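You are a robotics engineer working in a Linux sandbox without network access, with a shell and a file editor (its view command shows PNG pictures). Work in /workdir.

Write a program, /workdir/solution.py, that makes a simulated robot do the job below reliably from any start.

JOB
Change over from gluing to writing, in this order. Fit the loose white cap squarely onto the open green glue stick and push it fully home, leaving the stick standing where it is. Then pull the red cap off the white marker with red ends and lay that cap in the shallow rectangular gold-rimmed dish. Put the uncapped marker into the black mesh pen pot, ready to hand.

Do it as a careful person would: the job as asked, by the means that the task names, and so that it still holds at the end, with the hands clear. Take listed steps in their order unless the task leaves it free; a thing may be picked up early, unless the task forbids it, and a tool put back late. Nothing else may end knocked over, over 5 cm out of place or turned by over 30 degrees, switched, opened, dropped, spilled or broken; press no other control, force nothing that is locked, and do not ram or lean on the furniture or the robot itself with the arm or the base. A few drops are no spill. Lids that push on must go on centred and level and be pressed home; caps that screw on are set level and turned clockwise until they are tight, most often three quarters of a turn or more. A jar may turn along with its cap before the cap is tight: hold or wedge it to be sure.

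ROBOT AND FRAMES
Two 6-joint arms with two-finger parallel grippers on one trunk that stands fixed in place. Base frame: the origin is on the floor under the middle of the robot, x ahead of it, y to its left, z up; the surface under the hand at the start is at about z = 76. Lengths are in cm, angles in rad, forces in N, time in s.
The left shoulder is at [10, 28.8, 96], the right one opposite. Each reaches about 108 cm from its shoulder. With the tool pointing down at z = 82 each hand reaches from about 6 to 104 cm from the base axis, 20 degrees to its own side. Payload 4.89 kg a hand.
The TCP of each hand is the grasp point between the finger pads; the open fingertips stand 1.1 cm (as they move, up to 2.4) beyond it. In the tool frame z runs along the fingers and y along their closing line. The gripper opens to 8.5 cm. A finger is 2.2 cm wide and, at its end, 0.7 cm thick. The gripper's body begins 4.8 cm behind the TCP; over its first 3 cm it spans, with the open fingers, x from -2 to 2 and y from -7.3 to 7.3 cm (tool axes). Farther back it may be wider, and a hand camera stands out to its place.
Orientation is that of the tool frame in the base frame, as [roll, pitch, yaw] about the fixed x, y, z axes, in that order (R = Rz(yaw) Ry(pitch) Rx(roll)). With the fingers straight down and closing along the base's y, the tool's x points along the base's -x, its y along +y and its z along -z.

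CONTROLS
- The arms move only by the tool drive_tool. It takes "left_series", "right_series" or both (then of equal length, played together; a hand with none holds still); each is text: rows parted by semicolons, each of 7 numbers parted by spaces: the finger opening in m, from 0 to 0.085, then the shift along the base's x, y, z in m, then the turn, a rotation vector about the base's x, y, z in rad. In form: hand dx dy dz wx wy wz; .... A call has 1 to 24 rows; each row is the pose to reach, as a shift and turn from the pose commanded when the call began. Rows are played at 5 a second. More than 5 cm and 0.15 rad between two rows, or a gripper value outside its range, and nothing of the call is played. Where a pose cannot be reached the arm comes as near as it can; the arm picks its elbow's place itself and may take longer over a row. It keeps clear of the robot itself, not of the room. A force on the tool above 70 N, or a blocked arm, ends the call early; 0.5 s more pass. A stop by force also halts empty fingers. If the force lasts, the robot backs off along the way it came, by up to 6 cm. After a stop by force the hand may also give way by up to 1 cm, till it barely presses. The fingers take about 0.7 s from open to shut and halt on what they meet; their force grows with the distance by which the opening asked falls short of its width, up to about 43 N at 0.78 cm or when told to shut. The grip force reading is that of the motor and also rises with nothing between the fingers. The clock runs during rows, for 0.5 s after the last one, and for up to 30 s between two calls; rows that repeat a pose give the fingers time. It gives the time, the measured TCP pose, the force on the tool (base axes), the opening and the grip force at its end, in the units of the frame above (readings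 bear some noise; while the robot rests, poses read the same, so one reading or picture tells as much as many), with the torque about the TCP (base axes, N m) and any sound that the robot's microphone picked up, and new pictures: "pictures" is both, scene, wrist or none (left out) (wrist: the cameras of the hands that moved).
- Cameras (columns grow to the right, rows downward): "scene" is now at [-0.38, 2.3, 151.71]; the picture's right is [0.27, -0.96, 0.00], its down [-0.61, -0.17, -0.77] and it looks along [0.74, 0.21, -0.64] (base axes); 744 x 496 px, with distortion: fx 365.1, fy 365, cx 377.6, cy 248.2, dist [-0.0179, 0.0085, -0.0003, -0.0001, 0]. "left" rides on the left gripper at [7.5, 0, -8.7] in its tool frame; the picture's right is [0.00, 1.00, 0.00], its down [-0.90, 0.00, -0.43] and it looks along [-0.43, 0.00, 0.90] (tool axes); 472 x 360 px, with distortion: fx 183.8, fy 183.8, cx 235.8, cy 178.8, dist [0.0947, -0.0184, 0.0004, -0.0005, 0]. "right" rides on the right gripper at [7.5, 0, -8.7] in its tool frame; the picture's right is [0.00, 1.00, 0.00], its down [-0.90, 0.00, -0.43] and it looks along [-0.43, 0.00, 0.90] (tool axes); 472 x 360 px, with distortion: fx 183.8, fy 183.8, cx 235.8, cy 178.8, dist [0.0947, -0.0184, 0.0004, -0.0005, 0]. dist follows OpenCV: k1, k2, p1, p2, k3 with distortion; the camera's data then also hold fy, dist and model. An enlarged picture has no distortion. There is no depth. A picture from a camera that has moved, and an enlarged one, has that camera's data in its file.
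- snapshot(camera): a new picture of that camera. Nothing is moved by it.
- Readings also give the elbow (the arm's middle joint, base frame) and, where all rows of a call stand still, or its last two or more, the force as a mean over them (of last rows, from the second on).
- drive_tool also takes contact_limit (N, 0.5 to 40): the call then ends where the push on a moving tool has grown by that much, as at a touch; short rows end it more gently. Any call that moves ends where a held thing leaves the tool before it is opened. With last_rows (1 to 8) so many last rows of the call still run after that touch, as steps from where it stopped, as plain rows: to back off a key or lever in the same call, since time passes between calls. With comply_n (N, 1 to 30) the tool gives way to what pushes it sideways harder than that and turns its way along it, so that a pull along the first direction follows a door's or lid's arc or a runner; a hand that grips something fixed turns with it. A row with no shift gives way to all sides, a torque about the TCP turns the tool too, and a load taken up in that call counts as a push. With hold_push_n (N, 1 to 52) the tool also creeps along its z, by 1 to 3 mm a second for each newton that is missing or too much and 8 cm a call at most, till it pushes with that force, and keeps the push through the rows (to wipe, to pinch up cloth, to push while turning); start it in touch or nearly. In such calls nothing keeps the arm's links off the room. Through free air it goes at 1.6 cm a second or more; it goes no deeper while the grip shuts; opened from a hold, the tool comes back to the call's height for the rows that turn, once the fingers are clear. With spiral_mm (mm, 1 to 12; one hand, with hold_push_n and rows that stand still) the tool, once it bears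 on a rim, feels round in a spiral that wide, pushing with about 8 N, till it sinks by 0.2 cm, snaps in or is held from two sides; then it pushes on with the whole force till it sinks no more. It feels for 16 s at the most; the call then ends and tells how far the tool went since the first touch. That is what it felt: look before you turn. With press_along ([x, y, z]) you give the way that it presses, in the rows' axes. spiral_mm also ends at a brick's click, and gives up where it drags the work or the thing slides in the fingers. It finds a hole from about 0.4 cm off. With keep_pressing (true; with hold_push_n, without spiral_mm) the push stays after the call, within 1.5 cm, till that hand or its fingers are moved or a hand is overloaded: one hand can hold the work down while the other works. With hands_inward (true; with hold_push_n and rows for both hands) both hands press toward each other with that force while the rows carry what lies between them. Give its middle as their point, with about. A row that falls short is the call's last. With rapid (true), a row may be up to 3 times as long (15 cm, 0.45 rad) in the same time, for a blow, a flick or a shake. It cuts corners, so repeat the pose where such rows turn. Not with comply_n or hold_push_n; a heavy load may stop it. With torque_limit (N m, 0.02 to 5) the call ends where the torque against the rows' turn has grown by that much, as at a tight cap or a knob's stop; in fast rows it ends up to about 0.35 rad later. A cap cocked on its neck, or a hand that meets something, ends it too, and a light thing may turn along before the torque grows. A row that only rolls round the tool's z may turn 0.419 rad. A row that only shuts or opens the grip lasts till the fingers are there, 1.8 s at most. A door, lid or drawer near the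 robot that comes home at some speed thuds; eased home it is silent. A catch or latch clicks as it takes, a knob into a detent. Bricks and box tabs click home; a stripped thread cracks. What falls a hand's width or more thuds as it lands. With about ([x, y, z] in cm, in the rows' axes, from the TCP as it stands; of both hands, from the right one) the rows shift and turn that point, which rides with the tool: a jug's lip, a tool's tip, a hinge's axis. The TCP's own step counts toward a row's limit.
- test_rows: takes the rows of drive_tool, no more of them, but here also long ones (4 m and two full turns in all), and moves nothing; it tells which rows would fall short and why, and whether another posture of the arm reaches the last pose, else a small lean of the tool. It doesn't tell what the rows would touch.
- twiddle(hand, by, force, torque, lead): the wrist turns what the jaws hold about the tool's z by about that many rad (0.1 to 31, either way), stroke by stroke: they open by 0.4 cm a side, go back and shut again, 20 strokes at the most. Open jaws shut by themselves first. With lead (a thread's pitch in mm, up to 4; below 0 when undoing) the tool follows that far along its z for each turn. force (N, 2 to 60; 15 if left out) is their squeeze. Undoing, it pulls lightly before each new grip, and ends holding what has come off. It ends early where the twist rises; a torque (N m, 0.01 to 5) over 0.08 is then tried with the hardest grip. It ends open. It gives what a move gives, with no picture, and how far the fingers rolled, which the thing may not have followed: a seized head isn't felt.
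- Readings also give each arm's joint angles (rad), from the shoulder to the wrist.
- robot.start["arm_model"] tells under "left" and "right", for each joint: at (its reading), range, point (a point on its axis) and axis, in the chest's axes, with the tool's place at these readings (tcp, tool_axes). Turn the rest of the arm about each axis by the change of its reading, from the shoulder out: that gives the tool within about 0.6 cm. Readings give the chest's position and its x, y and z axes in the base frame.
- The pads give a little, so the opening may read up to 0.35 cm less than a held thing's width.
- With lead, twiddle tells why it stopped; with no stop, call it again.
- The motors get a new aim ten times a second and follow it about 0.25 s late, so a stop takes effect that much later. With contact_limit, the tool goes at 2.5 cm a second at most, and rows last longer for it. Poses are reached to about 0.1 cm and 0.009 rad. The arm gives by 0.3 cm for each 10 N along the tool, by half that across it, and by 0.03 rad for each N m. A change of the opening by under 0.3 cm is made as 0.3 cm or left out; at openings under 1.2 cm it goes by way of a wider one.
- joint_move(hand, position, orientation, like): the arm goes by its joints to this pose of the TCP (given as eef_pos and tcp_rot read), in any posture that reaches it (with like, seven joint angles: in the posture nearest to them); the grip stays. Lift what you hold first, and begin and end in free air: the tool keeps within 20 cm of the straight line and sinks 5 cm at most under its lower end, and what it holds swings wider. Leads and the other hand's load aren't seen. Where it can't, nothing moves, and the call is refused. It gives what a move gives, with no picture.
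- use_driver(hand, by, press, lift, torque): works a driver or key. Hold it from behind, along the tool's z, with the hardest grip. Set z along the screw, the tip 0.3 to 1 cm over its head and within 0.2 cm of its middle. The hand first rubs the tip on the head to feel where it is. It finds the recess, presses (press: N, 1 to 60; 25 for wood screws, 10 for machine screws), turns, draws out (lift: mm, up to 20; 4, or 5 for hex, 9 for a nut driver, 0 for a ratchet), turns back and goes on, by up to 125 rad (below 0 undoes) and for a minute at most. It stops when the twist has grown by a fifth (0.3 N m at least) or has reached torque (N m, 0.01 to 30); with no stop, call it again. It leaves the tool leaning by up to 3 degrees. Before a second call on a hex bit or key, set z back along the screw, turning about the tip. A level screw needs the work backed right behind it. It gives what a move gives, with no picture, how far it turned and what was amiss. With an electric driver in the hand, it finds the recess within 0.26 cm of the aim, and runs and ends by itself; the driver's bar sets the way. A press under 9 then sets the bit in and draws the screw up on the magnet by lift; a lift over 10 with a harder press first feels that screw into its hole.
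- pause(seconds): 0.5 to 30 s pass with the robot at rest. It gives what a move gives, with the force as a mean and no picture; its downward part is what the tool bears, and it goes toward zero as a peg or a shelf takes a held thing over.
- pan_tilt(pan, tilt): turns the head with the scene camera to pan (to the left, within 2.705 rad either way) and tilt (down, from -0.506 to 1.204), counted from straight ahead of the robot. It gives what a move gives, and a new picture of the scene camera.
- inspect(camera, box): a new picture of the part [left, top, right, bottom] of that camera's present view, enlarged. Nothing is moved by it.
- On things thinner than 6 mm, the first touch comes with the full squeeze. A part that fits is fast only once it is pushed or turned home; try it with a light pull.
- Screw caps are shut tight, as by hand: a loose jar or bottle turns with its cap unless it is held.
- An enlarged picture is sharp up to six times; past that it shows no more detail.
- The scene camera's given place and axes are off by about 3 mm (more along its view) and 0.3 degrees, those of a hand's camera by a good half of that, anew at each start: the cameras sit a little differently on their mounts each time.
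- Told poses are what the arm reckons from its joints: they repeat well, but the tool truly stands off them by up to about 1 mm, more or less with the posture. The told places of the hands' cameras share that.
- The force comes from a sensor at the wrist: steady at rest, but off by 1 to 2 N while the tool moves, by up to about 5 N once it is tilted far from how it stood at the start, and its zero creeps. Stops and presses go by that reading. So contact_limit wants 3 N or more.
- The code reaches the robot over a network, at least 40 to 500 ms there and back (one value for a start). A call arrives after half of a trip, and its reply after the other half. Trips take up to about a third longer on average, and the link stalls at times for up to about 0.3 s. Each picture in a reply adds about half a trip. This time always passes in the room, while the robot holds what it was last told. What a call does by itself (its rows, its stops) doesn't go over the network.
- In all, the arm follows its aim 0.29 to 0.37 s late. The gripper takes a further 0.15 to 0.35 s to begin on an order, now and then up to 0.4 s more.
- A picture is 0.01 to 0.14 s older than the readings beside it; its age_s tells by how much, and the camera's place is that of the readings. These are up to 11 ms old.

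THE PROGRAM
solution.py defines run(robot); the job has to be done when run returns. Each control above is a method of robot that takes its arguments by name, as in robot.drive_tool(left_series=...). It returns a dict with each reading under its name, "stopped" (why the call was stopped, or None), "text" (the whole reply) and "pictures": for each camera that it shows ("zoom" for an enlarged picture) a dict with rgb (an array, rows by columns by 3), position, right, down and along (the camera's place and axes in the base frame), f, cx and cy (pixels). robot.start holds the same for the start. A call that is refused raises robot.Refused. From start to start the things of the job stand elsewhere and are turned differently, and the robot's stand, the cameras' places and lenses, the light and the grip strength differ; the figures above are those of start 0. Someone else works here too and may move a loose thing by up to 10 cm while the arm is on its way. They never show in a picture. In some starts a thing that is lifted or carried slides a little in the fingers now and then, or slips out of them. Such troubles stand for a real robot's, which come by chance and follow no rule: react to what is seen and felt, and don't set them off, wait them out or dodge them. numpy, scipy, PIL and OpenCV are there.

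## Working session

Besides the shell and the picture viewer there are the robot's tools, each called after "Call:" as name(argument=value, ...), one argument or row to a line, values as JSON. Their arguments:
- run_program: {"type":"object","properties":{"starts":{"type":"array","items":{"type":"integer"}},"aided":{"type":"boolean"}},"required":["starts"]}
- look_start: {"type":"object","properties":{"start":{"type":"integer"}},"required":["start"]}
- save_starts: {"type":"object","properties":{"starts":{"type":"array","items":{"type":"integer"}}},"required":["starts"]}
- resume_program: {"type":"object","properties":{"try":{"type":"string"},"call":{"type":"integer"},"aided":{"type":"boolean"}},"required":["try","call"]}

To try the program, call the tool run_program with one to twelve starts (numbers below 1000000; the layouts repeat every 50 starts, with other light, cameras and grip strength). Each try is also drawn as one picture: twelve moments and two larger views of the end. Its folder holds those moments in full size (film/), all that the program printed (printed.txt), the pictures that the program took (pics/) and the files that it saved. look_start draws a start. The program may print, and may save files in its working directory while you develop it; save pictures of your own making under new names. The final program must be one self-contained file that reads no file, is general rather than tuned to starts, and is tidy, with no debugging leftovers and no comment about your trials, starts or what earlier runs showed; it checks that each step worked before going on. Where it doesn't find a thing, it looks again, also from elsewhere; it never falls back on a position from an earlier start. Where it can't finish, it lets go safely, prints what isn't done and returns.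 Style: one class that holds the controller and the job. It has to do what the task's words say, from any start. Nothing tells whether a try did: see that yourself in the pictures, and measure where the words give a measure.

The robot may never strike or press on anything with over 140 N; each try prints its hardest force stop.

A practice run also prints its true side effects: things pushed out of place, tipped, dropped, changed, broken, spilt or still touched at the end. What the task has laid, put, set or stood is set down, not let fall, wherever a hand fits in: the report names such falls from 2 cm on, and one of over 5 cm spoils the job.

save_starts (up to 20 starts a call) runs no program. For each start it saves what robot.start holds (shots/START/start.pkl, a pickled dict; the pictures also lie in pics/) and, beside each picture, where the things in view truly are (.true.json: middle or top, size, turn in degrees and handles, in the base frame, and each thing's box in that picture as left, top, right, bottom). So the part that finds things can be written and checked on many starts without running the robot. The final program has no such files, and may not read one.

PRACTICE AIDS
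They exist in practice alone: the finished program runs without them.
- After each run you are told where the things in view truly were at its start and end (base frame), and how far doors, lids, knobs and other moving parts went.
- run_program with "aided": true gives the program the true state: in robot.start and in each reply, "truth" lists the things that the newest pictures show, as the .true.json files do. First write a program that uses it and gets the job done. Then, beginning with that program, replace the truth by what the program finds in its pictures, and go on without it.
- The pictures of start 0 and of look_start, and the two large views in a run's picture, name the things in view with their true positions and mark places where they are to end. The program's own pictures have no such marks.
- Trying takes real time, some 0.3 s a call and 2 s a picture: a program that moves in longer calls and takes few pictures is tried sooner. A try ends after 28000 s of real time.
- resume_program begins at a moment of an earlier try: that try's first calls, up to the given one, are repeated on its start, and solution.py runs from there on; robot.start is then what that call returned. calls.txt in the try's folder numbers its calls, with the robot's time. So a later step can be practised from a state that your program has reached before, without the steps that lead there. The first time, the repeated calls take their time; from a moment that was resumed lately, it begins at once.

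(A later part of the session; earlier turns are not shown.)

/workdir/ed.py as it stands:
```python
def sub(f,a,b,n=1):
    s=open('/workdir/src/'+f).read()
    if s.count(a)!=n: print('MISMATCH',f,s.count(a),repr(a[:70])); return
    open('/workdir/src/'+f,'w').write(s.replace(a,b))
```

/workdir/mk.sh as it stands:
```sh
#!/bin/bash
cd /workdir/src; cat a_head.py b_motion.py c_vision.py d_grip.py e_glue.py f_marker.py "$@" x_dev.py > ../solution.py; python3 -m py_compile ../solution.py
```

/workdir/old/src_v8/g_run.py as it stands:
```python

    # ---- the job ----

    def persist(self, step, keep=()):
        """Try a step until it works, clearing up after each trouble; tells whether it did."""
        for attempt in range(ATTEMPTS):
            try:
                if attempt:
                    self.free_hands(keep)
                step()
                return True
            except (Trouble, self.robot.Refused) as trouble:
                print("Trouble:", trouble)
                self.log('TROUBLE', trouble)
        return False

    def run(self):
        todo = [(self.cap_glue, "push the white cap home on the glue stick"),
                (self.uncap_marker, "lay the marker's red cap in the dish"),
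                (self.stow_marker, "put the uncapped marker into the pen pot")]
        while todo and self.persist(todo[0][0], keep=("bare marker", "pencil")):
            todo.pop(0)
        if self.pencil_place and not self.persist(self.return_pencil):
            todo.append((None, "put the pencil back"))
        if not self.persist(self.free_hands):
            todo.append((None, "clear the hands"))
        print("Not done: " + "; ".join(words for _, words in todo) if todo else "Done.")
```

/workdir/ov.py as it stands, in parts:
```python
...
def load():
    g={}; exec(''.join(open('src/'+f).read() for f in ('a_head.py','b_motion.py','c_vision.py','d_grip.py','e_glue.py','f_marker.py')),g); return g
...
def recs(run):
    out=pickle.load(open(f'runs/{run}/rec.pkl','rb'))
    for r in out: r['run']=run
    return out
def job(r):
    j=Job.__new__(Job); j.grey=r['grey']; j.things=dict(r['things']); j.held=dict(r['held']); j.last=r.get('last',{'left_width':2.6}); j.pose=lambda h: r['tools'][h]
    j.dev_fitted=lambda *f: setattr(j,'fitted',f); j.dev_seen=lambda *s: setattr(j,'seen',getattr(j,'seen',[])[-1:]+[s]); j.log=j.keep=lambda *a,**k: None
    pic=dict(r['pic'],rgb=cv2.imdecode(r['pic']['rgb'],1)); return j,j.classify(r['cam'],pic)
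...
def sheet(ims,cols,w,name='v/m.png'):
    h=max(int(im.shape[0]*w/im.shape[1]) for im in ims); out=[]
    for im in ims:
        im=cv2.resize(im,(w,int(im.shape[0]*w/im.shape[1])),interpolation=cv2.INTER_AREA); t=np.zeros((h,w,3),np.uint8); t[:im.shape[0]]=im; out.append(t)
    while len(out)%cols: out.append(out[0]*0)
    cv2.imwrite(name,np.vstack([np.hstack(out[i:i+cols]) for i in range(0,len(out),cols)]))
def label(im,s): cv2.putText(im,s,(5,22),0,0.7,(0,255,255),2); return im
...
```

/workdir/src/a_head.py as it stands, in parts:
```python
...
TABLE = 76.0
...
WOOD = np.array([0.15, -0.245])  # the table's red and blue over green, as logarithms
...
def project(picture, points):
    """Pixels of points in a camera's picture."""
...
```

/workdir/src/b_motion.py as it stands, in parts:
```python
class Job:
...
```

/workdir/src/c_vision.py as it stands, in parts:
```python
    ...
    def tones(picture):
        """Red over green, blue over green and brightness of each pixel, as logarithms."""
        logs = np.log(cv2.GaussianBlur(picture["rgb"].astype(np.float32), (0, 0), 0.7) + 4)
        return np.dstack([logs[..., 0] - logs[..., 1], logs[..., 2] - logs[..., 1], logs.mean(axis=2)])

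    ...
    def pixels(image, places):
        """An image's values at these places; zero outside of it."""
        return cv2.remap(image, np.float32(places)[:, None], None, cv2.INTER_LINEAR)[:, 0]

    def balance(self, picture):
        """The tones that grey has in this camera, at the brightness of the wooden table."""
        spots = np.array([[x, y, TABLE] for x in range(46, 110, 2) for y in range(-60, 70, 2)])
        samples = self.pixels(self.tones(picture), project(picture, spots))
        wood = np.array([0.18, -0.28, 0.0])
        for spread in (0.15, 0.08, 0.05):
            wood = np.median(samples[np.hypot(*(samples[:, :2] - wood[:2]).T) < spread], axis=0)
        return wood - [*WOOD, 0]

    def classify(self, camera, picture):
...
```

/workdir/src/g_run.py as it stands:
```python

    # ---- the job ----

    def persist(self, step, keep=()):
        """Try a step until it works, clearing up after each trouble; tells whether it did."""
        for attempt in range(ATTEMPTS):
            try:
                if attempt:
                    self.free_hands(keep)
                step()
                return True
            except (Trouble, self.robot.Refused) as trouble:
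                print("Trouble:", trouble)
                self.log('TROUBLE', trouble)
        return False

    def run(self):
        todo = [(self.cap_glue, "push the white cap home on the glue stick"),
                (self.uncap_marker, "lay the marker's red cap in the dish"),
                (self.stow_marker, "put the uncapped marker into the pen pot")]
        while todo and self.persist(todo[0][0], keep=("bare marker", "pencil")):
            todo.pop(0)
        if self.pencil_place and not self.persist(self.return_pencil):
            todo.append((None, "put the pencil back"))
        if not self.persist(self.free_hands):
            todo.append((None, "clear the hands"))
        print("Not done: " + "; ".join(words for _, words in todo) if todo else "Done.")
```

View /workdir/v/m.png

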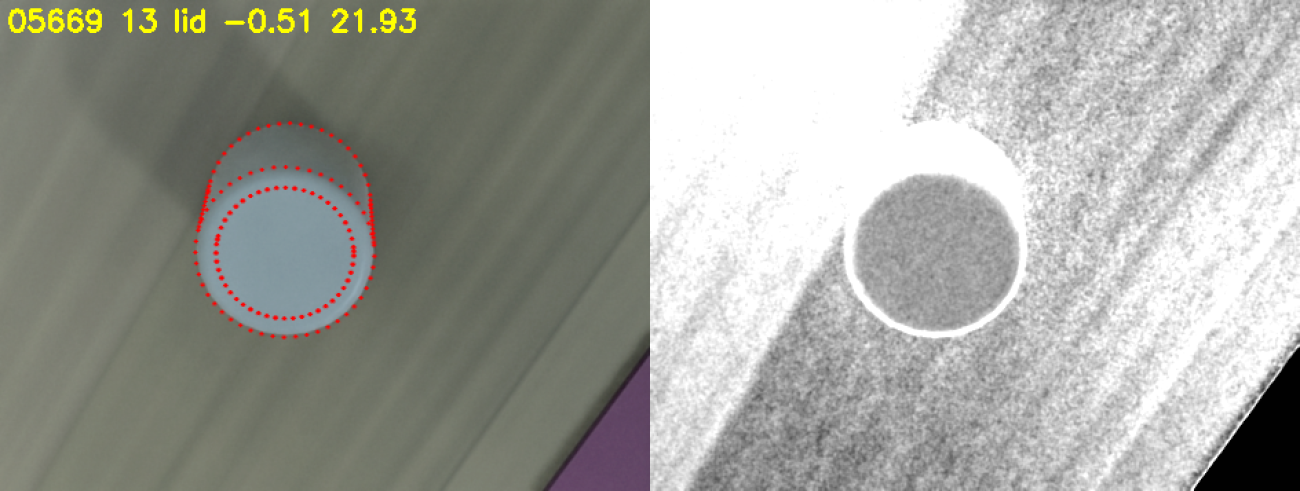

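```bash
cd /workdir && ls runs/056_start69/pics | head -20; python3 - <<'P'
from ov import *
import glob
fs=sorted(glob.glob('runs/056_start69/pics/*.png'))[:20]
ims=[]
for f in fs:
    if len(ims)<8 and ('left' in f or 'right' in f or '000' in f or '013' in f or '011' in f or '016' in f): ims.append(label(cv2.imread(f),f[-14:]))
sheet(ims,4,480)
r=recs('056_start69')[0]; print(r['grey'])
P
```

```text
000_left.json
000_left.png
000_right.json
000_right.png
000_scene.json
000_scene.png
004_scene.json
004_scene.png
005_scene.json
005_scene.png
006_zoom.json
006_zoom.png
007_scene.json
007_scene.png
008_zoom.json
008_zoom.png
009_scene.json
009_scene.png
010_zoom.json
010_zoom.png
{'scene': array([-0.  , -0.03,  4.72]), 'right': array([ 0.03, -0.03,  4.73]), 'left': array([-0.08,  0.01,  4.65])}
```

View /workdir/v/m.png

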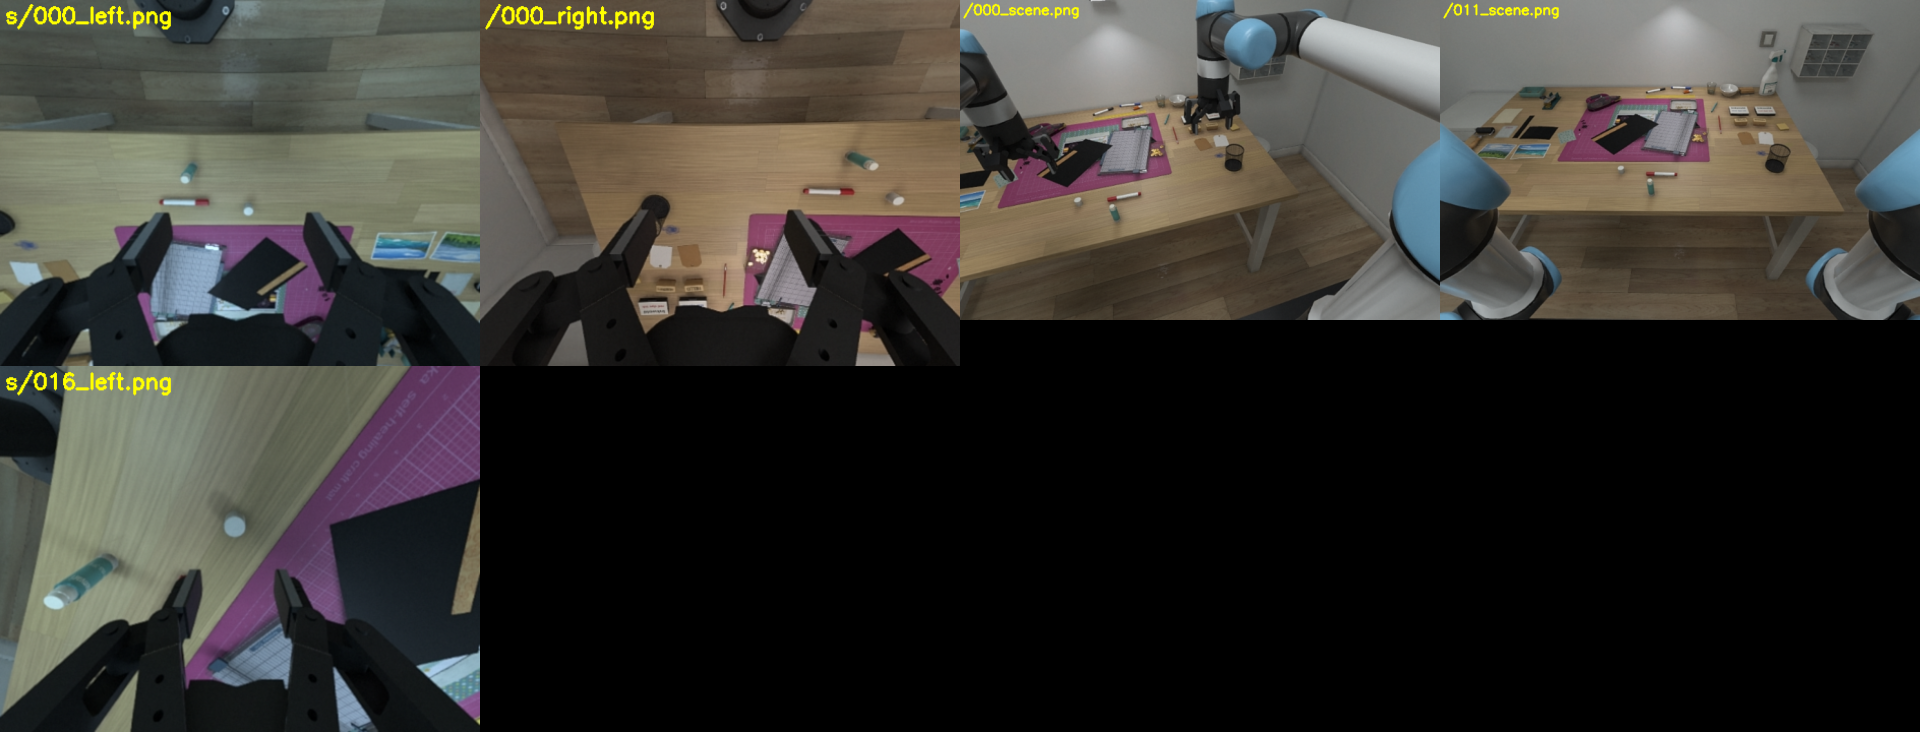

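```bash
cd /workdir && python3 - <<'P'
from ov import *
import json
def T(f): return Job.tones({'rgb':cv2.imread(f)[...,::-1]})
t=T('runs/056_start69/pics/000_left.png')
print('000 left rows'); 
for y in range(140,225,16): print(y,[np.round(np.median(t[y-3:y+3,x-6:x+6].reshape(-1,3),0),2).tolist() for x in (40,120,240,330,420)])
print('lid',np.median(t[206:211,242:247].reshape(-1,3),0), 'marker', np.median(t[198:201,170:185].reshape(-1,3),0))
t=T('runs/056_start69/pics/016_left.png')
for y in range(30,200,40): print(y,[np.round(np.median(t[y-3:y+3,x-6:x+6].reshape(-1,3),0),2).tolist() for x in (90,150,200,270)])
print('lid',np.median(t[155:162,228:235].reshape(-1,3),0))
r=[r for r in recs('056_start69') if r['n']==13][0]; j,pic=job(r); t=pic['tones']+j.grey['left']; H,W=t.shape[:2]
for y in range(30,H,80): print(y,[np.round(np.median(t[y-3:y+3,x-6:x+6].reshape(-1,3),0),2).tolist() for x in (30,120,207,300,400)])
P
```

```text
000 left rows
140 [[-0.029999999329447746, -0.18000000715255737, 4.880000114440918], [-0.03999999910593033, -0.20000000298023224, 4.949999809265137], [-0.03999999910593033, -0.18000000715255737, 4.760000228881836], [-0.029999999329447746, -0.1899999976158142, 4.840000152587891], [-0.03999999910593033, -0.20000000298023224, 4.920000076293945]]
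156 [[-0.029999999329447746, -0.17000000178813934, 4.889999866485596], [-0.05000000074505806, -0.1899999976158142, 4.960000038146973], [-0.03999999910593033, -0.18000000715255737, 4.769999980926514], [-0.029999999329447746, -0.18000000715255737, 4.820000171661377], [-0.029999999329447746, -0.1899999976158142, 4.860000133514404]]
172 [[-0.03999999910593033, -0.17000000178813934, 4.880000114440918], [-0.05000000074505806, -0.1599999964237213, 4.96999979019165], [-0.05000000074505806, -0.15000000596046448, 4.849999904632568], [-0.03999999910593033, -0.1599999964237213, 4.840000152587891], [-0.019999999552965164, -0.1899999976158142, 4.809999942779541]]
188 [[-0.019999999552965164, -0.1599999964237213, 4.820000171661377], [-0.029999999329447746, -0.1599999964237213, 4.929999828338623], [-0.029999999329447746, -0.14000000059604645, 4.880000114440918], [-0.019999999552965164, -0.1599999964237213, 4.849999904632568], [-0.029999999329447746, -0.20999999344348907, 4.800000190734863]]
204 [[-0.029999999329447746, -0.20999999344348907, 4.849999904632568], [-0.03999999910593033, -0.20000000298023224, 4.940000057220459], [-0.10999999940395355, -0.05000000074505806, 4.860000133514404], [-0.029999999329447746, -0.20000000298023224, 4.78000020980835], [-0.029999999329447746, -0.17000000178813934, 4.889999866485596]]
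220 [[-0.029999999329447746, -0.20999999344348907, 4.849999904632568], [-0.029999999329447746, -0.1899999976158142, 4.929999828338623], [0.0, -0.07999999821186066, 4.96999979019165], [-0.029999999329447746, -0.1599999964237213, 4.789999961853027], [-0.029999999329447746, -0.20000000298023224, 4.809999942779541]]
lid [-0.18  0.06  5.33] marker [-0.17  0.07  5.31]
30 [[-0.07000000029802322, -0.15000000596046448, 4.929999828338623], [-0.07000000029802322, -0.10999999940395355, 4.929999828338623], [-0.05999999865889549, -0.11999999731779099, 4.840000152587891], [-0.019999999552965164, -0.14000000059604645, 4.619999885559082]]
70 [[-0.05999999865889549, -0.1599999964237213, 4.920000076293945], [-0.07000000029802322, -0.10999999940395355, 4.949999809265137], [-0.05999999865889549, -0.10000000149011612, 4.809999942779541], [-0.03999999910593033, -0.1599999964237213, 4.53000020980835]]
110 [[-0.05000000074505806, -0.18000000715255737, 4.929999828338623], [-0.07000000029802322, -0.11999999731779099, 4.909999847412109], [-0.03999999910593033, -0.10999999940395355, 4.789999961853027], [-0.03999999910593033, -0.1599999964237213, 4.519999980926514]]
150 [[-0.05000000074505806, -0.1899999976158142, 4.949999809265137], [-0.05999999865889549, -0.14000000059604645, 4.909999847412109], [-0.019999999552965164, -0.14000000059604645, 4.800000190734863], [-0.05000000074505806, -0.15000000596046448, 4.550000190734863]]
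190 [[-0.07000000029802322, -0.17000000178813934, 4.809999942779541], [-0.03999999910593033, -0.15000000596046448, 4.929999828338623], [-0.029999999329447746, -0.18000000715255737, 4.809999942779541], [0.4399999976158142, 0.4699999988079071, 4.420000076293945]]
lid [-0.19  0.07  5.03]
30 [[-0.03, -0.13, 4.57], [-0.04, -0.12, 4.3], [-0.03, -0.13, 4.44], [-0.05, -0.16, 4.3], [-0.05, -0.16, 4.24]]
110 [[-0.03, -0.13, 4.52], [-0.04, -0.12, 4.18], [-0.11, -0.04, 4.3], [-0.05, -0.15, 4.18], [-0.05, -0.16, 4.33]]
190 [[-0.03, -0.14, 4.53], [-0.04, -0.14, 4.4], [-0.2, 0.07, 4.79], [-0.06, -0.16, 4.19], [-0.06, -0.14, 4.26]]
270 [[-0.02, -0.14, 4.56], [-0.04, -0.17, 4.46], [-0.05, -0.16, 4.34], [-0.05, -0.16, 4.41], [-0.04, -0.15, 4.43]]
350 [[-0.03, -0.16, 4.51], [-0.05, -0.17, 4.42], [-0.04, -0.17, 4.47], [-0.04, -0.16, 4.5], [0.21, 0.14, 3.88]]
```

```bash
cd /workdir && ls shots | tr '\n' ' '; cat > t58.py <<'P'
from ov import *
import glob,json,os
def pics():
    seen=set()
    for d in sorted(glob.glob('shots/*/pics'))+sorted(glob.glob('runs/*/pics')):
        s=d.split('/')[1].split('start')[-1]
        if s in seen or not os.path.exists(d+'/000_left.png') or not os.path.exists(d+'/000_right.png'): continue
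        if d.startswith('runs') and 'drive' not in open(d[:-4]+'calls.txt').readline()+'drive': continue
        seen.add(s)
        for c in ('scene','left','right'):
            m=json.load(open(f'{d}/000_{c}.json')); p={k:(np.array(v) if isinstance(v,list) else v) for k,v in m.items()}
            p['rgb']=cv2.imread(f'{d}/000_{c}.png')[...,::-1]; yield s,c,p
def new(picture):
    spots = np.array([[x, y, TABLE] for x in range(46, 90, 2) for y in range(-60, 70, 2)])
    samples = Job.pixels(Job.tones(picture), project(picture, spots))
    samples = samples[(samples[:, 2] > np.percentile(samples[:, 2], 90) - 0.7) & (np.hypot(*(samples[:, :2] - WOOD).T) < 0.45)]
    alike = np.linalg.norm(samples[:, None, :2] - samples[:, :2], axis=2) < 0.05
    n=alike.sum(axis=1); k=np.argmax(n)
    far=np.linalg.norm(samples[:,:2]-samples[k,:2],axis=1)>0.13
    return np.median(samples[alike[k]], axis=0) - [*WOOD, 0], n[k], n[far].max() if far.any() else 0
if __name__=='__main__':
    j=Job.__new__(Job); rows=[]
    for s,c,p in pics():
        if 'f' not in p: p['f']=p['fx']
        g,n,m=new(p); 
        try: o=j.balance(p)
        except Exception: o=g*np.nan
        rows.append((*g,n,m,m/n))
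        if not np.abs(o-g)[:2].max()<0.025 or m/n>0.4 or np.hypot(*g[:2])>0.15: print(s,c,g,o,n,m)
    a=np.array(rows); print(len(a),a.mean(0),a.std(0),a.min(0),a.max(0))
P
python3 t58.py 2>&1 | tail -40
```

```text
0 1 10 11 12 13 14 15 16 17 18 19 2 20 21 22 23 24 25 26 27 28 29 3 30 31 32 33 34 35 36 37 38 39 4 5 6 7 8 9 25 scene [ 0.14 -0.1   4.77] [ 0.14 -0.1   4.77] 898 37
69 left [-0.19  0.07  4.85] [-0.08  0.01  4.65] 754 31
186 [  0.03  -0.03   4.72 750.92  41.3    0.06] [  0.04   0.03   0.13 132.82  17.79   0.03] [ -0.19  -0.1    4.29 417.    13.     0.02] [   0.14    0.07    5.09 1031.    124.      0.17]
```

```bash
cd /workdir && python3 - <<'P'
from ed import sub
sub('c_vision.py','''        """The tones that grey has in this camera, at the brightness of the wooden table."""
        spots = np.array([[x, y, TABLE] for x in range(46, 110, 2) for y in range(-60, 70, 2)])
        samples = self.pixels(self.tones(picture), project(picture, spots))
        wood = np.array([0.18, -0.28, 0.0])
        for spread in (0.15, 0.08, 0.05):
            wood = np.median(samples[np.hypot(*(samples[:, :2] - wood[:2]).T) < spread], axis=0)
        return wood - [*WOOD, 0]
''','''        """The tones that grey has in this camera, judged by the table's wood: the commonest bright tint on it."""
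        spots = np.array([[x, y, TABLE] for x in range(46, 90, 2) for y in range(-60, 70, 2)])
        samples = self.pixels(self.tones(picture), project(picture, spots))
        bright = samples[:, 2] > np.percentile(samples[:, 2], 90) - 0.7
        samples = samples[bright & (np.hypot(*(samples[:, :2] - WOOD).T) < 0.55)]
        alike = np.linalg.norm(samples[:, None, :2] - samples[:, :2], axis=2) < 0.05
        return np.median(samples[alike[alike.sum(axis=1).argmax()]], axis=0) - [*WOOD, 0]
''')
P
./mk.sh g_run.py; df -h /workdir | tail -1; du -sh runs shots
```

```text
/dev/vda        252G  6.6G   75G   9% /
5.0G	runs
120M	shots
```

Call:
save_starts(
  starts=[300,301,302,303,304,305,306,307,308,309,310,311,312,313,314,315,316,317,318,319],
)

```text
shots/300: start.pkl, pics/000_scene.true.json, pics/000_right.true.json, pics/000_left.true.json
shots/301: start.pkl, pics/000_scene.true.json, pics/000_right.true.json, pics/000_left.true.json
shots/302: start.pkl, pics/000_scene.true.json, pics/000_right.true.json, pics/000_left.true.json
shots/303: start.pkl, pics/000_scene.true.json, pics/000_right.true.json, pics/000_left.true.json
shots/304: start.pkl, pics/000_scene.true.json, pics/000_right.true.json, pics/000_left.true.json
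shots/305: start.pkl, pics/000_scene.true.json, pics/000_right.true.json, pics/000_left.true.json
shots/306: start.pkl, pics/000_scene.true.json, pics/000_right.true.json, pics/000_left.true.json
shots/307: start.pkl, pics/000_scene.true.json, pics/000_right.true.json, pics/000_left.true.json
shots/308: start.pkl, pics/000_scene.true.json, pics/000_right.true.json, pics/000_left.true.json
shots/309: start.pkl, pics/000_scene.true.json, pics/000_right.true.json, pics/000_left.true.json
shots/310: start.pkl, pics/000_scene.true.json, pics/000_right.true.json, pics/000_left.true.json
shots/311: start.pkl, pics/000_scene.true.json, pics/000_right.true.json, pics/000_left.true.json
shots/312: start.pkl, pics/000_scene.true.json, pics/000_right.true.json, pics/000_left.true.json
shots/313: start.pkl, pics/000_scene.true.json, pics/000_right.true.json, pics/000_left.true.json
shots/314: start.pkl, pics/000_scene.true.json, pics/000_right.true.json, pics/000_left.true.json
shots/315: start.pkl, pics/000_scene.true.json, pics/000_right.true.json, pics/000_left.true.json
shots/316: start.pkl, pics/000_scene.true.json, pics/000_right.true.json, pics/000_left.true.json
shots/317: start.pkl, pics/000_scene.true.json, pics/000_right.true.json, pics/000_left.true.json
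shots/318: start.pkl, pics/000_scene.true.json, pics/000_right.true.json, pics/000_left.true.json
shots/319: start.pkl, pics/000_scene.true.json, pics/000_right.true.json, pics/000_left.true.json
```

Call:
save_starts(
  starts=[320,321,322,323,324,325,326,327,328,329,330,331,332,333,334,335,336,337,338,339],
)

```text
shots/320: start.pkl, pics/000_scene.true.json, pics/000_right.true.json, pics/000_left.true.json
shots/321: start.pkl, pics/000_scene.true.json, pics/000_right.true.json, pics/000_left.true.json
shots/322: start.pkl, pics/000_scene.true.json, pics/000_right.true.json, pics/000_left.true.json
shots/323: start.pkl, pics/000_scene.true.json, pics/000_right.true.json, pics/000_left.true.json
shots/324: start.pkl, pics/000_scene.true.json, pics/000_right.true.json, pics/000_left.true.json
shots/325: start.pkl, pics/000_scene.true.json, pics/000_right.true.json, pics/000_left.true.json
shots/326: start.pkl, pics/000_scene.true.json, pics/000_right.true.json, pics/000_left.true.json
shots/327: start.pkl, pics/000_scene.true.json, pics/000_right.true.json, pics/000_left.true.json
shots/328: start.pkl, pics/000_scene.true.json, pics/000_right.true.json, pics/000_left.true.json
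shots/329: start.pkl, pics/000_scene.true.json, pics/000_right.true.json, pics/000_left.true.json
shots/330: start.pkl, pics/000_scene.true.json, pics/000_right.true.json, pics/000_left.true.json
shots/331: start.pkl, pics/000_scene.true.json, pics/000_right.true.json, pics/000_left.true.json
shots/332: start.pkl, pics/000_scene.true.json, pics/000_right.true.json, pics/000_left.true.json
shots/333: start.pkl, pics/000_scene.true.json, pics/000_right.true.json, pics/000_left.true.json
shots/334: start.pkl, pics/000_scene.true.json, pics/000_right.true.json, pics/000_left.true.json
shots/335: start.pkl, pics/000_scene.true.json, pics/000_right.true.json, pics/000_left.true.json
shots/336: start.pkl, pics/000_scene.true.json, pics/000_right.true.json, pics/000_left.true.json
shots/337: start.pkl, pics/000_scene.true.json, pics/000_right.true.json, pics/000_left.true.json
shots/338: start.pkl, pics/000_scene.true.json, pics/000_right.true.json, pics/000_left.true.json
shots/339: start.pkl, pics/000_scene.true.json, pics/000_right.true.json, pics/000_left.true.json
```

Call:
save_starts(
  starts=[350,351,352,353,354,355,356,357,358,359,360,361,362,363,364,365,366,367,368,369],
)

```text
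shots/350: start.pkl, pics/000_scene.true.json, pics/000_right.true.json, pics/000_left.true.json
shots/351: start.pkl, pics/000_scene.true.json, pics/000_right.true.json, pics/000_left.true.json
shots/352: start.pkl, pics/000_scene.true.json, pics/000_right.true.json, pics/000_left.true.json
shots/353: start.pkl, pics/000_scene.true.json, pics/000_right.true.json, pics/000_left.true.json
shots/354: start.pkl, pics/000_scene.true.json, pics/000_right.true.json, pics/000_left.true.json
shots/355: start.pkl, pics/000_scene.true.json, pics/000_right.true.json, pics/000_left.true.json
shots/356: start.pkl, pics/000_scene.true.json, pics/000_right.true.json, pics/000_left.true.json
shots/357: start.pkl, pics/000_scene.true.json, pics/000_right.true.json, pics/000_left.true.json
shots/358: start.pkl, pics/000_scene.true.json, pics/000_right.true.json, pics/000_left.true.json
shots/359: start.pkl, pics/000_scene.true.json, pics/000_right.true.json, pics/000_left.true.json
shots/360: start.pkl, pics/000_scene.true.json, pics/000_right.true.json, pics/000_left.true.json
shots/361: start.pkl, pics/000_scene.true.json, pics/000_right.true.json, pics/000_left.true.json
shots/362: start.pkl, pics/000_scene.true.json, pics/000_right.true.json, pics/000_left.true.json
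shots/363: start.pkl, pics/000_scene.true.json, pics/000_right.true.json, pics/000_left.true.json
shots/364: start.pkl, pics/000_scene.true.json, pics/000_right.true.json, pics/000_left.true.json
shots/365: start.pkl, pics/000_scene.true.json, pics/000_right.true.json, pics/000_left.true.json
shots/366: start.pkl, pics/000_scene.true.json, pics/000_right.true.json, pics/000_left.true.json
shots/367: start.pkl, pics/000_scene.true.json, pics/000_right.true.json, pics/000_left.true.json
shots/368: start.pkl, pics/000_scene.true.json, pics/000_right.true.json, pics/000_left.true.json
shots/369: start.pkl, pics/000_scene.true.json, pics/000_right.true.json, pics/000_left.true.json
```

Call:
save_starts(
  starts=[370,371,372,373,374,375,376,377,378,379,380,381,382,383,384,385,386,387,388,389],
)

```text
shots/370: start.pkl, pics/000_scene.true.json, pics/000_right.true.json, pics/000_left.true.json
shots/371: start.pkl, pics/000_scene.true.json, pics/000_right.true.json, pics/000_left.true.json
shots/372: start.pkl, pics/000_scene.true.json, pics/000_right.true.json, pics/000_left.true.json
shots/373: start.pkl, pics/000_scene.true.json, pics/000_right.true.json, pics/000_left.true.json
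shots/374: start.pkl, pics/000_scene.true.json, pics/000_right.true.json, pics/000_left.true.json
shots/375: start.pkl, pics/000_scene.true.json, pics/000_right.true.json, pics/000_left.true.json
shots/376: start.pkl, pics/000_scene.true.json, pics/000_right.true.json, pics/000_left.true.json
shots/377: start.pkl, pics/000_scene.true.json, pics/000_right.true.json, pics/000_left.true.json
shots/378: start.pkl, pics/000_scene.true.json, pics/000_right.true.json, pics/000_left.true.json
shots/379: start.pkl, pics/000_scene.true.json, pics/000_right.true.json, pics/000_left.true.json
shots/380: start.pkl, pics/000_scene.true.json, pics/000_right.true.json, pics/000_left.true.json
shots/381: start.pkl, pics/000_scene.true.json, pics/000_right.true.json, pics/000_left.true.json
shots/382: start.pkl, pics/000_scene.true.json, pics/000_right.true.json, pics/000_left.true.json
shots/383: start.pkl, pics/000_scene.true.json, pics/000_right.true.json, pics/000_left.true.json
shots/384: start.pkl, pics/000_scene.true.json, pics/000_right.true.json, pics/000_left.true.json
shots/385: start.pkl, pics/000_scene.true.json, pics/000_right.true.json, pics/000_left.true.json
shots/386: start.pkl, pics/000_scene.true.json, pics/000_right.true.json, pics/000_left.true.json
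shots/387: start.pkl, pics/000_scene.true.json, pics/000_right.true.json, pics/000_left.true.json
shots/388: start.pkl, pics/000_scene.true.json, pics/000_right.true.json, pics/000_left.true.json
shots/389: start.pkl, pics/000_scene.true.json, pics/000_right.true.json, pics/000_left.true.json
```

```bash
cd /workdir && cat > t59.py <<'P'
from t58 import *
j=Job.__new__(Job); rows=[]; ids=[]
for s,c,p in pics():
    if 'f' not in p: p['f']=p['fx']
    g=j.balance(p); im=p['rgb'].astype(np.float32).mean(2)
    lap=im-cv2.GaussianBlur(im,(0,0),1.0); flat=cv2.GaussianBlur(np.hypot(*np.gradient(cv2.GaussianBlur(im,(0,0),2))),(0,0),3)<0.6
    grain=lap[flat].std()/im[flat].mean()
    gr=np.hypot(*np.gradient(im)); g2=np.hypot(*np.gradient(cv2.GaussianBlur(im,(0,0),1.5)))
    sharp=np.percentile(gr,99.5)/np.percentile(g2,99.5)
    t=j.tones(p); sat=np.percentile(np.hypot(*(t[...,:2]-g[:2]).reshape(-1,2).T),99)
    rows.append((*g,100*grain,sharp,(p['rgb'].max(2)>250).mean()*100,sat)); ids.append((s,c))
a=np.array(rows)
for cam in (('scene',),('left','right')):
    k=np.array([c in cam for s,c in ids]); b=a[k]; ii=[i for i,kk in zip(ids,k) if kk]
    print(cam,len(b),b.mean(0),b.std(0))
    for col,n in enumerate(['red','blue','light','grain','sharp','clip','sat']):
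        o=np.argsort(b[:,col]); print('  ',n,[(ii[i][0]+ii[i][1][0],round(float(b[i,col]),2)) for i in list(o[:4])+list(o[-4:])])
P
python3 t59.py
```

```text
('scene',) 142 [ 0.03 -0.03  4.67  1.43  2.16  0.05  0.73] [0.03 0.03 0.12 0.43 0.17 0.13 0.03]
   red [('5s', -0.04), ('33s', -0.03), ('336s', -0.03), ('366s', -0.03), ('133s', 0.11), ('383s', 0.11), ('25s', 0.14), ('372s', 0.14)]
   blue [('383s', -0.11), ('20s', -0.1), ('372s', -0.1), ('25s', -0.1), ('355s', 0.01), ('36s', 0.02), ('226s', 0.03), ('366s', 0.04)]
   light [('13s', 4.29), ('20s', 4.43), ('39s', 4.44), ('375s', 4.45), ('366s', 4.91), ('4s', 4.91), ('356s', 4.93), ('5s', 4.96)]
   grain [('304s', 0.69), ('387s', 0.7), ('376s', 0.71), ('27s', 0.73), ('8s', 2.41), ('53s', 2.45), ('13s', 2.55), ('331s', 2.62)]
   sharp [('370s', 1.83), ('11s', 1.83), ('16s', 1.84), ('376s', 1.89), ('323s', 2.44), ('18s', 2.45), ('378s', 2.48), ('307s', 2.55)]
   clip [('11s', 0.0), ('10s', 0.0), ('13s', 0.0), ('12s', 0.0), ('338s', 0.47), ('356s', 0.53), ('336s', 0.88), ('361s', 0.89)]
   sat [('376s', 0.63), ('89s', 0.67), ('387s', 0.67), ('356s', 0.67), ('13s', 0.77), ('16s', 0.77), ('20s', 0.77), ('2s', 0.78)]
('left', 'right') 284 [ 0.03 -0.03  4.74  1.88  1.95  0.02  0.8 ] [0.03 0.03 0.12 0.54 0.24 0.03 0.02]
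   red [('69l', -0.19), ('376r', -0.11), ('305l', -0.05), ('389l', -0.05), ('332l', 0.1), ('27l', 0.11), ('133l', 0.11), ('324l', 0.12)]
   blue [('327l', -0.12), ('387l', -0.12), ('319r', -0.11), ('327r', -0.1), ('355l', 0.04), ('376r', 0.05), ('31r', 0.05), ('69l', 0.07)]
   light [('327r', 4.41), ('24r', 4.44), ('13r', 4.47), ('111r', 4.5), ('33r', 5.02), ('6l', 5.03), ('6r', 5.06), ('33l', 5.09)]
   grain [('313r', 0.88), ('307r', 0.89), ('332l', 0.9), ('36l', 0.9), ('12r', 3.02), ('50l', 3.03), ('27r', 3.11), ('1r', 3.2)]
   sharp [('0r', 1.53), ('161r', 1.53), ('13r', 1.54), ('312r', 1.55), ('1l', 2.46), ('327l', 2.48), ('322l', 2.51), ('387l', 2.51)]
   clip [('0l', 0.0), ('161r', 0.0), ('63l', 0.0), ('50l', 0.0), ('5r', 0.15), ('33l', 0.18), ('33r', 0.18), ('6r', 0.2)]
   sat [('356l', 0.73), ('383l', 0.74), ('334l', 0.74), ('389l', 0.74), ('375l', 0.84), ('357l', 0.84), ('14l', 0.85), ('373l', 0.85)]
```

```bash
cd /workdir && sed -n '/^12[0-9]/,/^14[0-9]/p' runs/056_start111/log.txt | cut -c1-175; sed -n '/^18[5-9]/,$p' runs/056_start111/log.txt | grep -v "measure dish" | cut -c1-175
```

```text
120  238     stopped in row 9 (right hand): the force on the tool changed by as much as was asked; the 
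127  258 measure pencil left q 0.82 s 118 z [ 0.86 -0.52  0.  ]  [ 0.09  0.23 -0.02] tilt 0
130  268 take left pencil w 0.76 F 43.2 [ 0.01 -0.04 -0.02] tilt 0
132  270 hold left pencil moved 2.75 q 1.00 (-2.75 0.10) [-7.82  0.    5.78] ang 113.0 err [ 0.01 -0.05 -0.36] tilt 0
132  270 meeting [56. -6. 93.] [ 0.7   0.72 -0.  ]
134  274 hold left pencil moved 0.70 q 0.00 (-3.50 -0.70) [-7.75  0.    4.96] ang 107.7 err [ 0.17  0.14 -0.43] tilt 23
139  286 take right pencil w 0.0 F 35.6 
139  286 TROUBLE the fingers did not get the pencil
148  310     stopped in row 11 (left hand): the force on the tool changed by as much as was asked; the 
186  381 thread cap [-0.58 -0.17  0.1 ] tilt 90 pencil [ 0.08  0.12 -0.  ] tilt 27 [-0.2, 0.5, 0.2]
188  384 nose 1.70
188  384 hover 92
190  390 nose 1.70
191  390 lane 14.999999999999998 2.04736328125 [124.89 -10.61  78.  ] [ 7.5   0.   16.73]
194  396 over nib (2.1 2.7 80.58) cap (1.6 2.4 80.30) 115 -100.0 mk 90 
195  402 stripped nib (-1.4 1.9 80.99) cap None mk 90 
197  404 nose 0.70
203  409 cap q 0.76 s 234 [ 0.76  0.26 -0.59] notruth
203  409 lip [124.67 -10.96  78.95] -0.22770065981441778
204  409 hold right pencil moved 0.40 q 1.00 (0.40 0.15) [-0.22  0.    0.91] ang 26.2 err [-0.26  0.03 -0.02] tilt 23
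205  416 before nib (-0.9 1.6 79.61) cap None mk 90 
206  421 pushed nib (1.7 2.6 78.26) cap (2.4 2.5 78.10) 113 -128.0 mk 90 
207  426 after nib (-1.3 1.8 81.94) cap None mk 90 
213  431 cap q 0.81 s 236 [ 0.83  0.26 -0.49] notruth
213  431 lip [124.91 -11.04  78.59] 0.01248944245909378
214  431 hold right pencil moved 0.10 q 1.00 (-0.05 -0.10) [-0.19 -0.    0.95] ang 26.5 err [-0.18  0.05 -0.06] tilt 22
215  439 before nib (-0.7 1.5 78.85) cap None mk 90 
216  443 pushed nib (1.8 2.5 78.85) cap (2.2 2.4 78.30) 124 -137.0 mk 90 
217  448 after nib (-1.3 1.6 81.47) cap None mk 90 
223  453 cap q 0.83 s 235 [ 0.77  0.3  -0.56] notruth
223  453 lip [124.61 -11.45  78.89] -0.23078907276272465
224  453 hold right pencil moved 0.05 q 1.00 (0.05 0.00) [-0.22  0.    0.91] ang 26.6 err [-0.21 -0.01 -0.07] tilt 22
225  461 before nib (-0.9 1.1 79.65) cap None mk 90 
226  466 pushed nib (1.8 2.2 78.54) cap (2.1 2.1 78.10) 115 -128.0 mk 90 
227  471 after nib (-1.3 1.9 81.93) cap None mk 90 
233  476 cap q 0.84 s 237 [ 0.8   0.31 -0.51] notruth
233  476 lip [124.81 -11.51  78.71] -0.09856922541700341
234  476 hold right pencil moved 0.05 q 1.00 (-0.05 0.00) [-0.19 -0.    0.95] ang 26.5 err [-0.2   0.05 -0.09] tilt 22
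235  484 before nib (-0.7 1.1 79.02) cap None mk 90 
235  484 glide room 0.6
236  489 pushed nib (1.9 2.0 78.73) cap (2.4 2.1 78.20) 118 -129.0 mk 90 
237  494 after nib (-1.4 1.7 81.32) cap None mk 90 
243  499 cap q 0.86 s 236 [ 0.78  0.36 -0.52] notruth
243  499 lip [124.8  -11.82  78.74] -0.12600231501555492
243  499 inset 1.62 [126.44 -11.06  78.2 ]
254  531 measure capped stick scene q 0.88 s 105 z [0. 0. 1.]  [0.23 0.54 0.05] tilt 0
255  531 measure pot scene q 0.56 s 83 z [0. 0. 1.]  [0.38 0.38 0.  ] tilt 0
256  531 measure bare marker scene q 0.85 s 132 z [0.48 0.88 0.  ]  [0.27 0.44 0.  ] tilt 90
257  531 measure pencil scene q 0.73 s 148 z [0.87 0.5  0.  ]  notruth
260  540 measure pencil right q 0.86 s 125 z [0.87 0.5  0.  ]  [-0.14  0.16 -0.02] tilt 18
263  550 take right pencil w 0.64 F 43.6 [-0.13 -0.06 -0.02] tilt 22
265  552 hold right pencil moved 0.00 q 1.00 (0.05 0.10) [-5.8  -0.   -0.62] ang 61.2 err [-0.11 -0.05 -0.09] tilt 22
270  572     stopped in row 11 (right hand): the force on the tool changed by as much as was asked; the
273  576 measure pencil right q 0.86 s 120 z [ 1.   -0.03  0.  ]  [-0.1   0.16 -0.02] tilt 0
277  586 measure capped stick scene q 0.88 s 105 z [0. 0. 1.]  [0.23 0.54 0.05] tilt 0
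278  586 measure pot scene q 0.56 s 82 z [0. 0. 1.]  [0.37 0.36 0.  ] tilt 0
280  592 measure pot right q 0.60 s 84 z [0. 0. 1.]  [-0.15 -0.04  0.  ] tilt 0
281  592 in pot 0.0000
284  598 measure capped stick scene q 0.88 s 106 z [0. 0. 1.]  [0.23 0.54 0.05] tilt 0
285  598 measure pot scene q 0.56 s 83 z [0. 0. 1.]  [0.42 0.37 0.  ] tilt 0
287  598 measure bare marker scene q 0.85 s 131 z [0.48 0.88 0.  ]  [0.26 0.44 0.  ] tilt 90
290  606 measure bare marker left q 0.87 s 133 z [0.49 0.87 0.  ]  [0.01 0.19 0.  ] tilt 90
293  616 take left bare marker w 1.4 F 43.9 [ 0.11  0.2  -0.  ] tilt 90
295  618 hold left bare marker moved 0.00 q 0.95 (-0.05 0.00) [-5.98  0.    1.79] ang 90.1 err [ 0.13  0.15 -0.08] tilt 90
295  618 meeting [56. -6. 93.] [ 0.7   0.72 -0.  ]
297  620 hold left bare marker moved 0.00 q 0.97 (-0.05 0.00) [-5.98  0.    1.79] ang 90.1 err [0.1  0.17 0.04] tilt 90
301  632 take right bare marker w 1.4 F 43.9 [0.11 0.18 0.02] tilt 90
302  632 hold right bare marker moved 0.00 q 1.00 (0.10 -0.15) [0.01 0.   0.98] ang 22.9 err [0.11 0.18 0.02] tilt 90
308  648 hold right bare marker moved 0.00 q 1.00 (0.15 -0.20) [0.01 0.   0.98] ang 22.9 err [ 0.02  0.04 -0.25] tilt 172
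309  648 measure pot right q 0.68 s 79 z [0. 0. 1.]  [-0.11  0.13  0.  ] tilt 0
312  659     stopped in row 14 (right hand): the force on the tool changed by as much as was asked; the
312  659 pot floor -0.52 [-0.21 -0.27 -0.94]
313  659 measure pot right q 0.36 s 73 z [0. 0. 1.]  [-0.22 -0.01  0.  ] tilt 0
318  670 measure pot right q 0.48 s 85 z [0. 0. 1.]  [-0.1  -0.04  0.  ] tilt 0
319  670 in pot 0.0265
323  679 cpu 45
```

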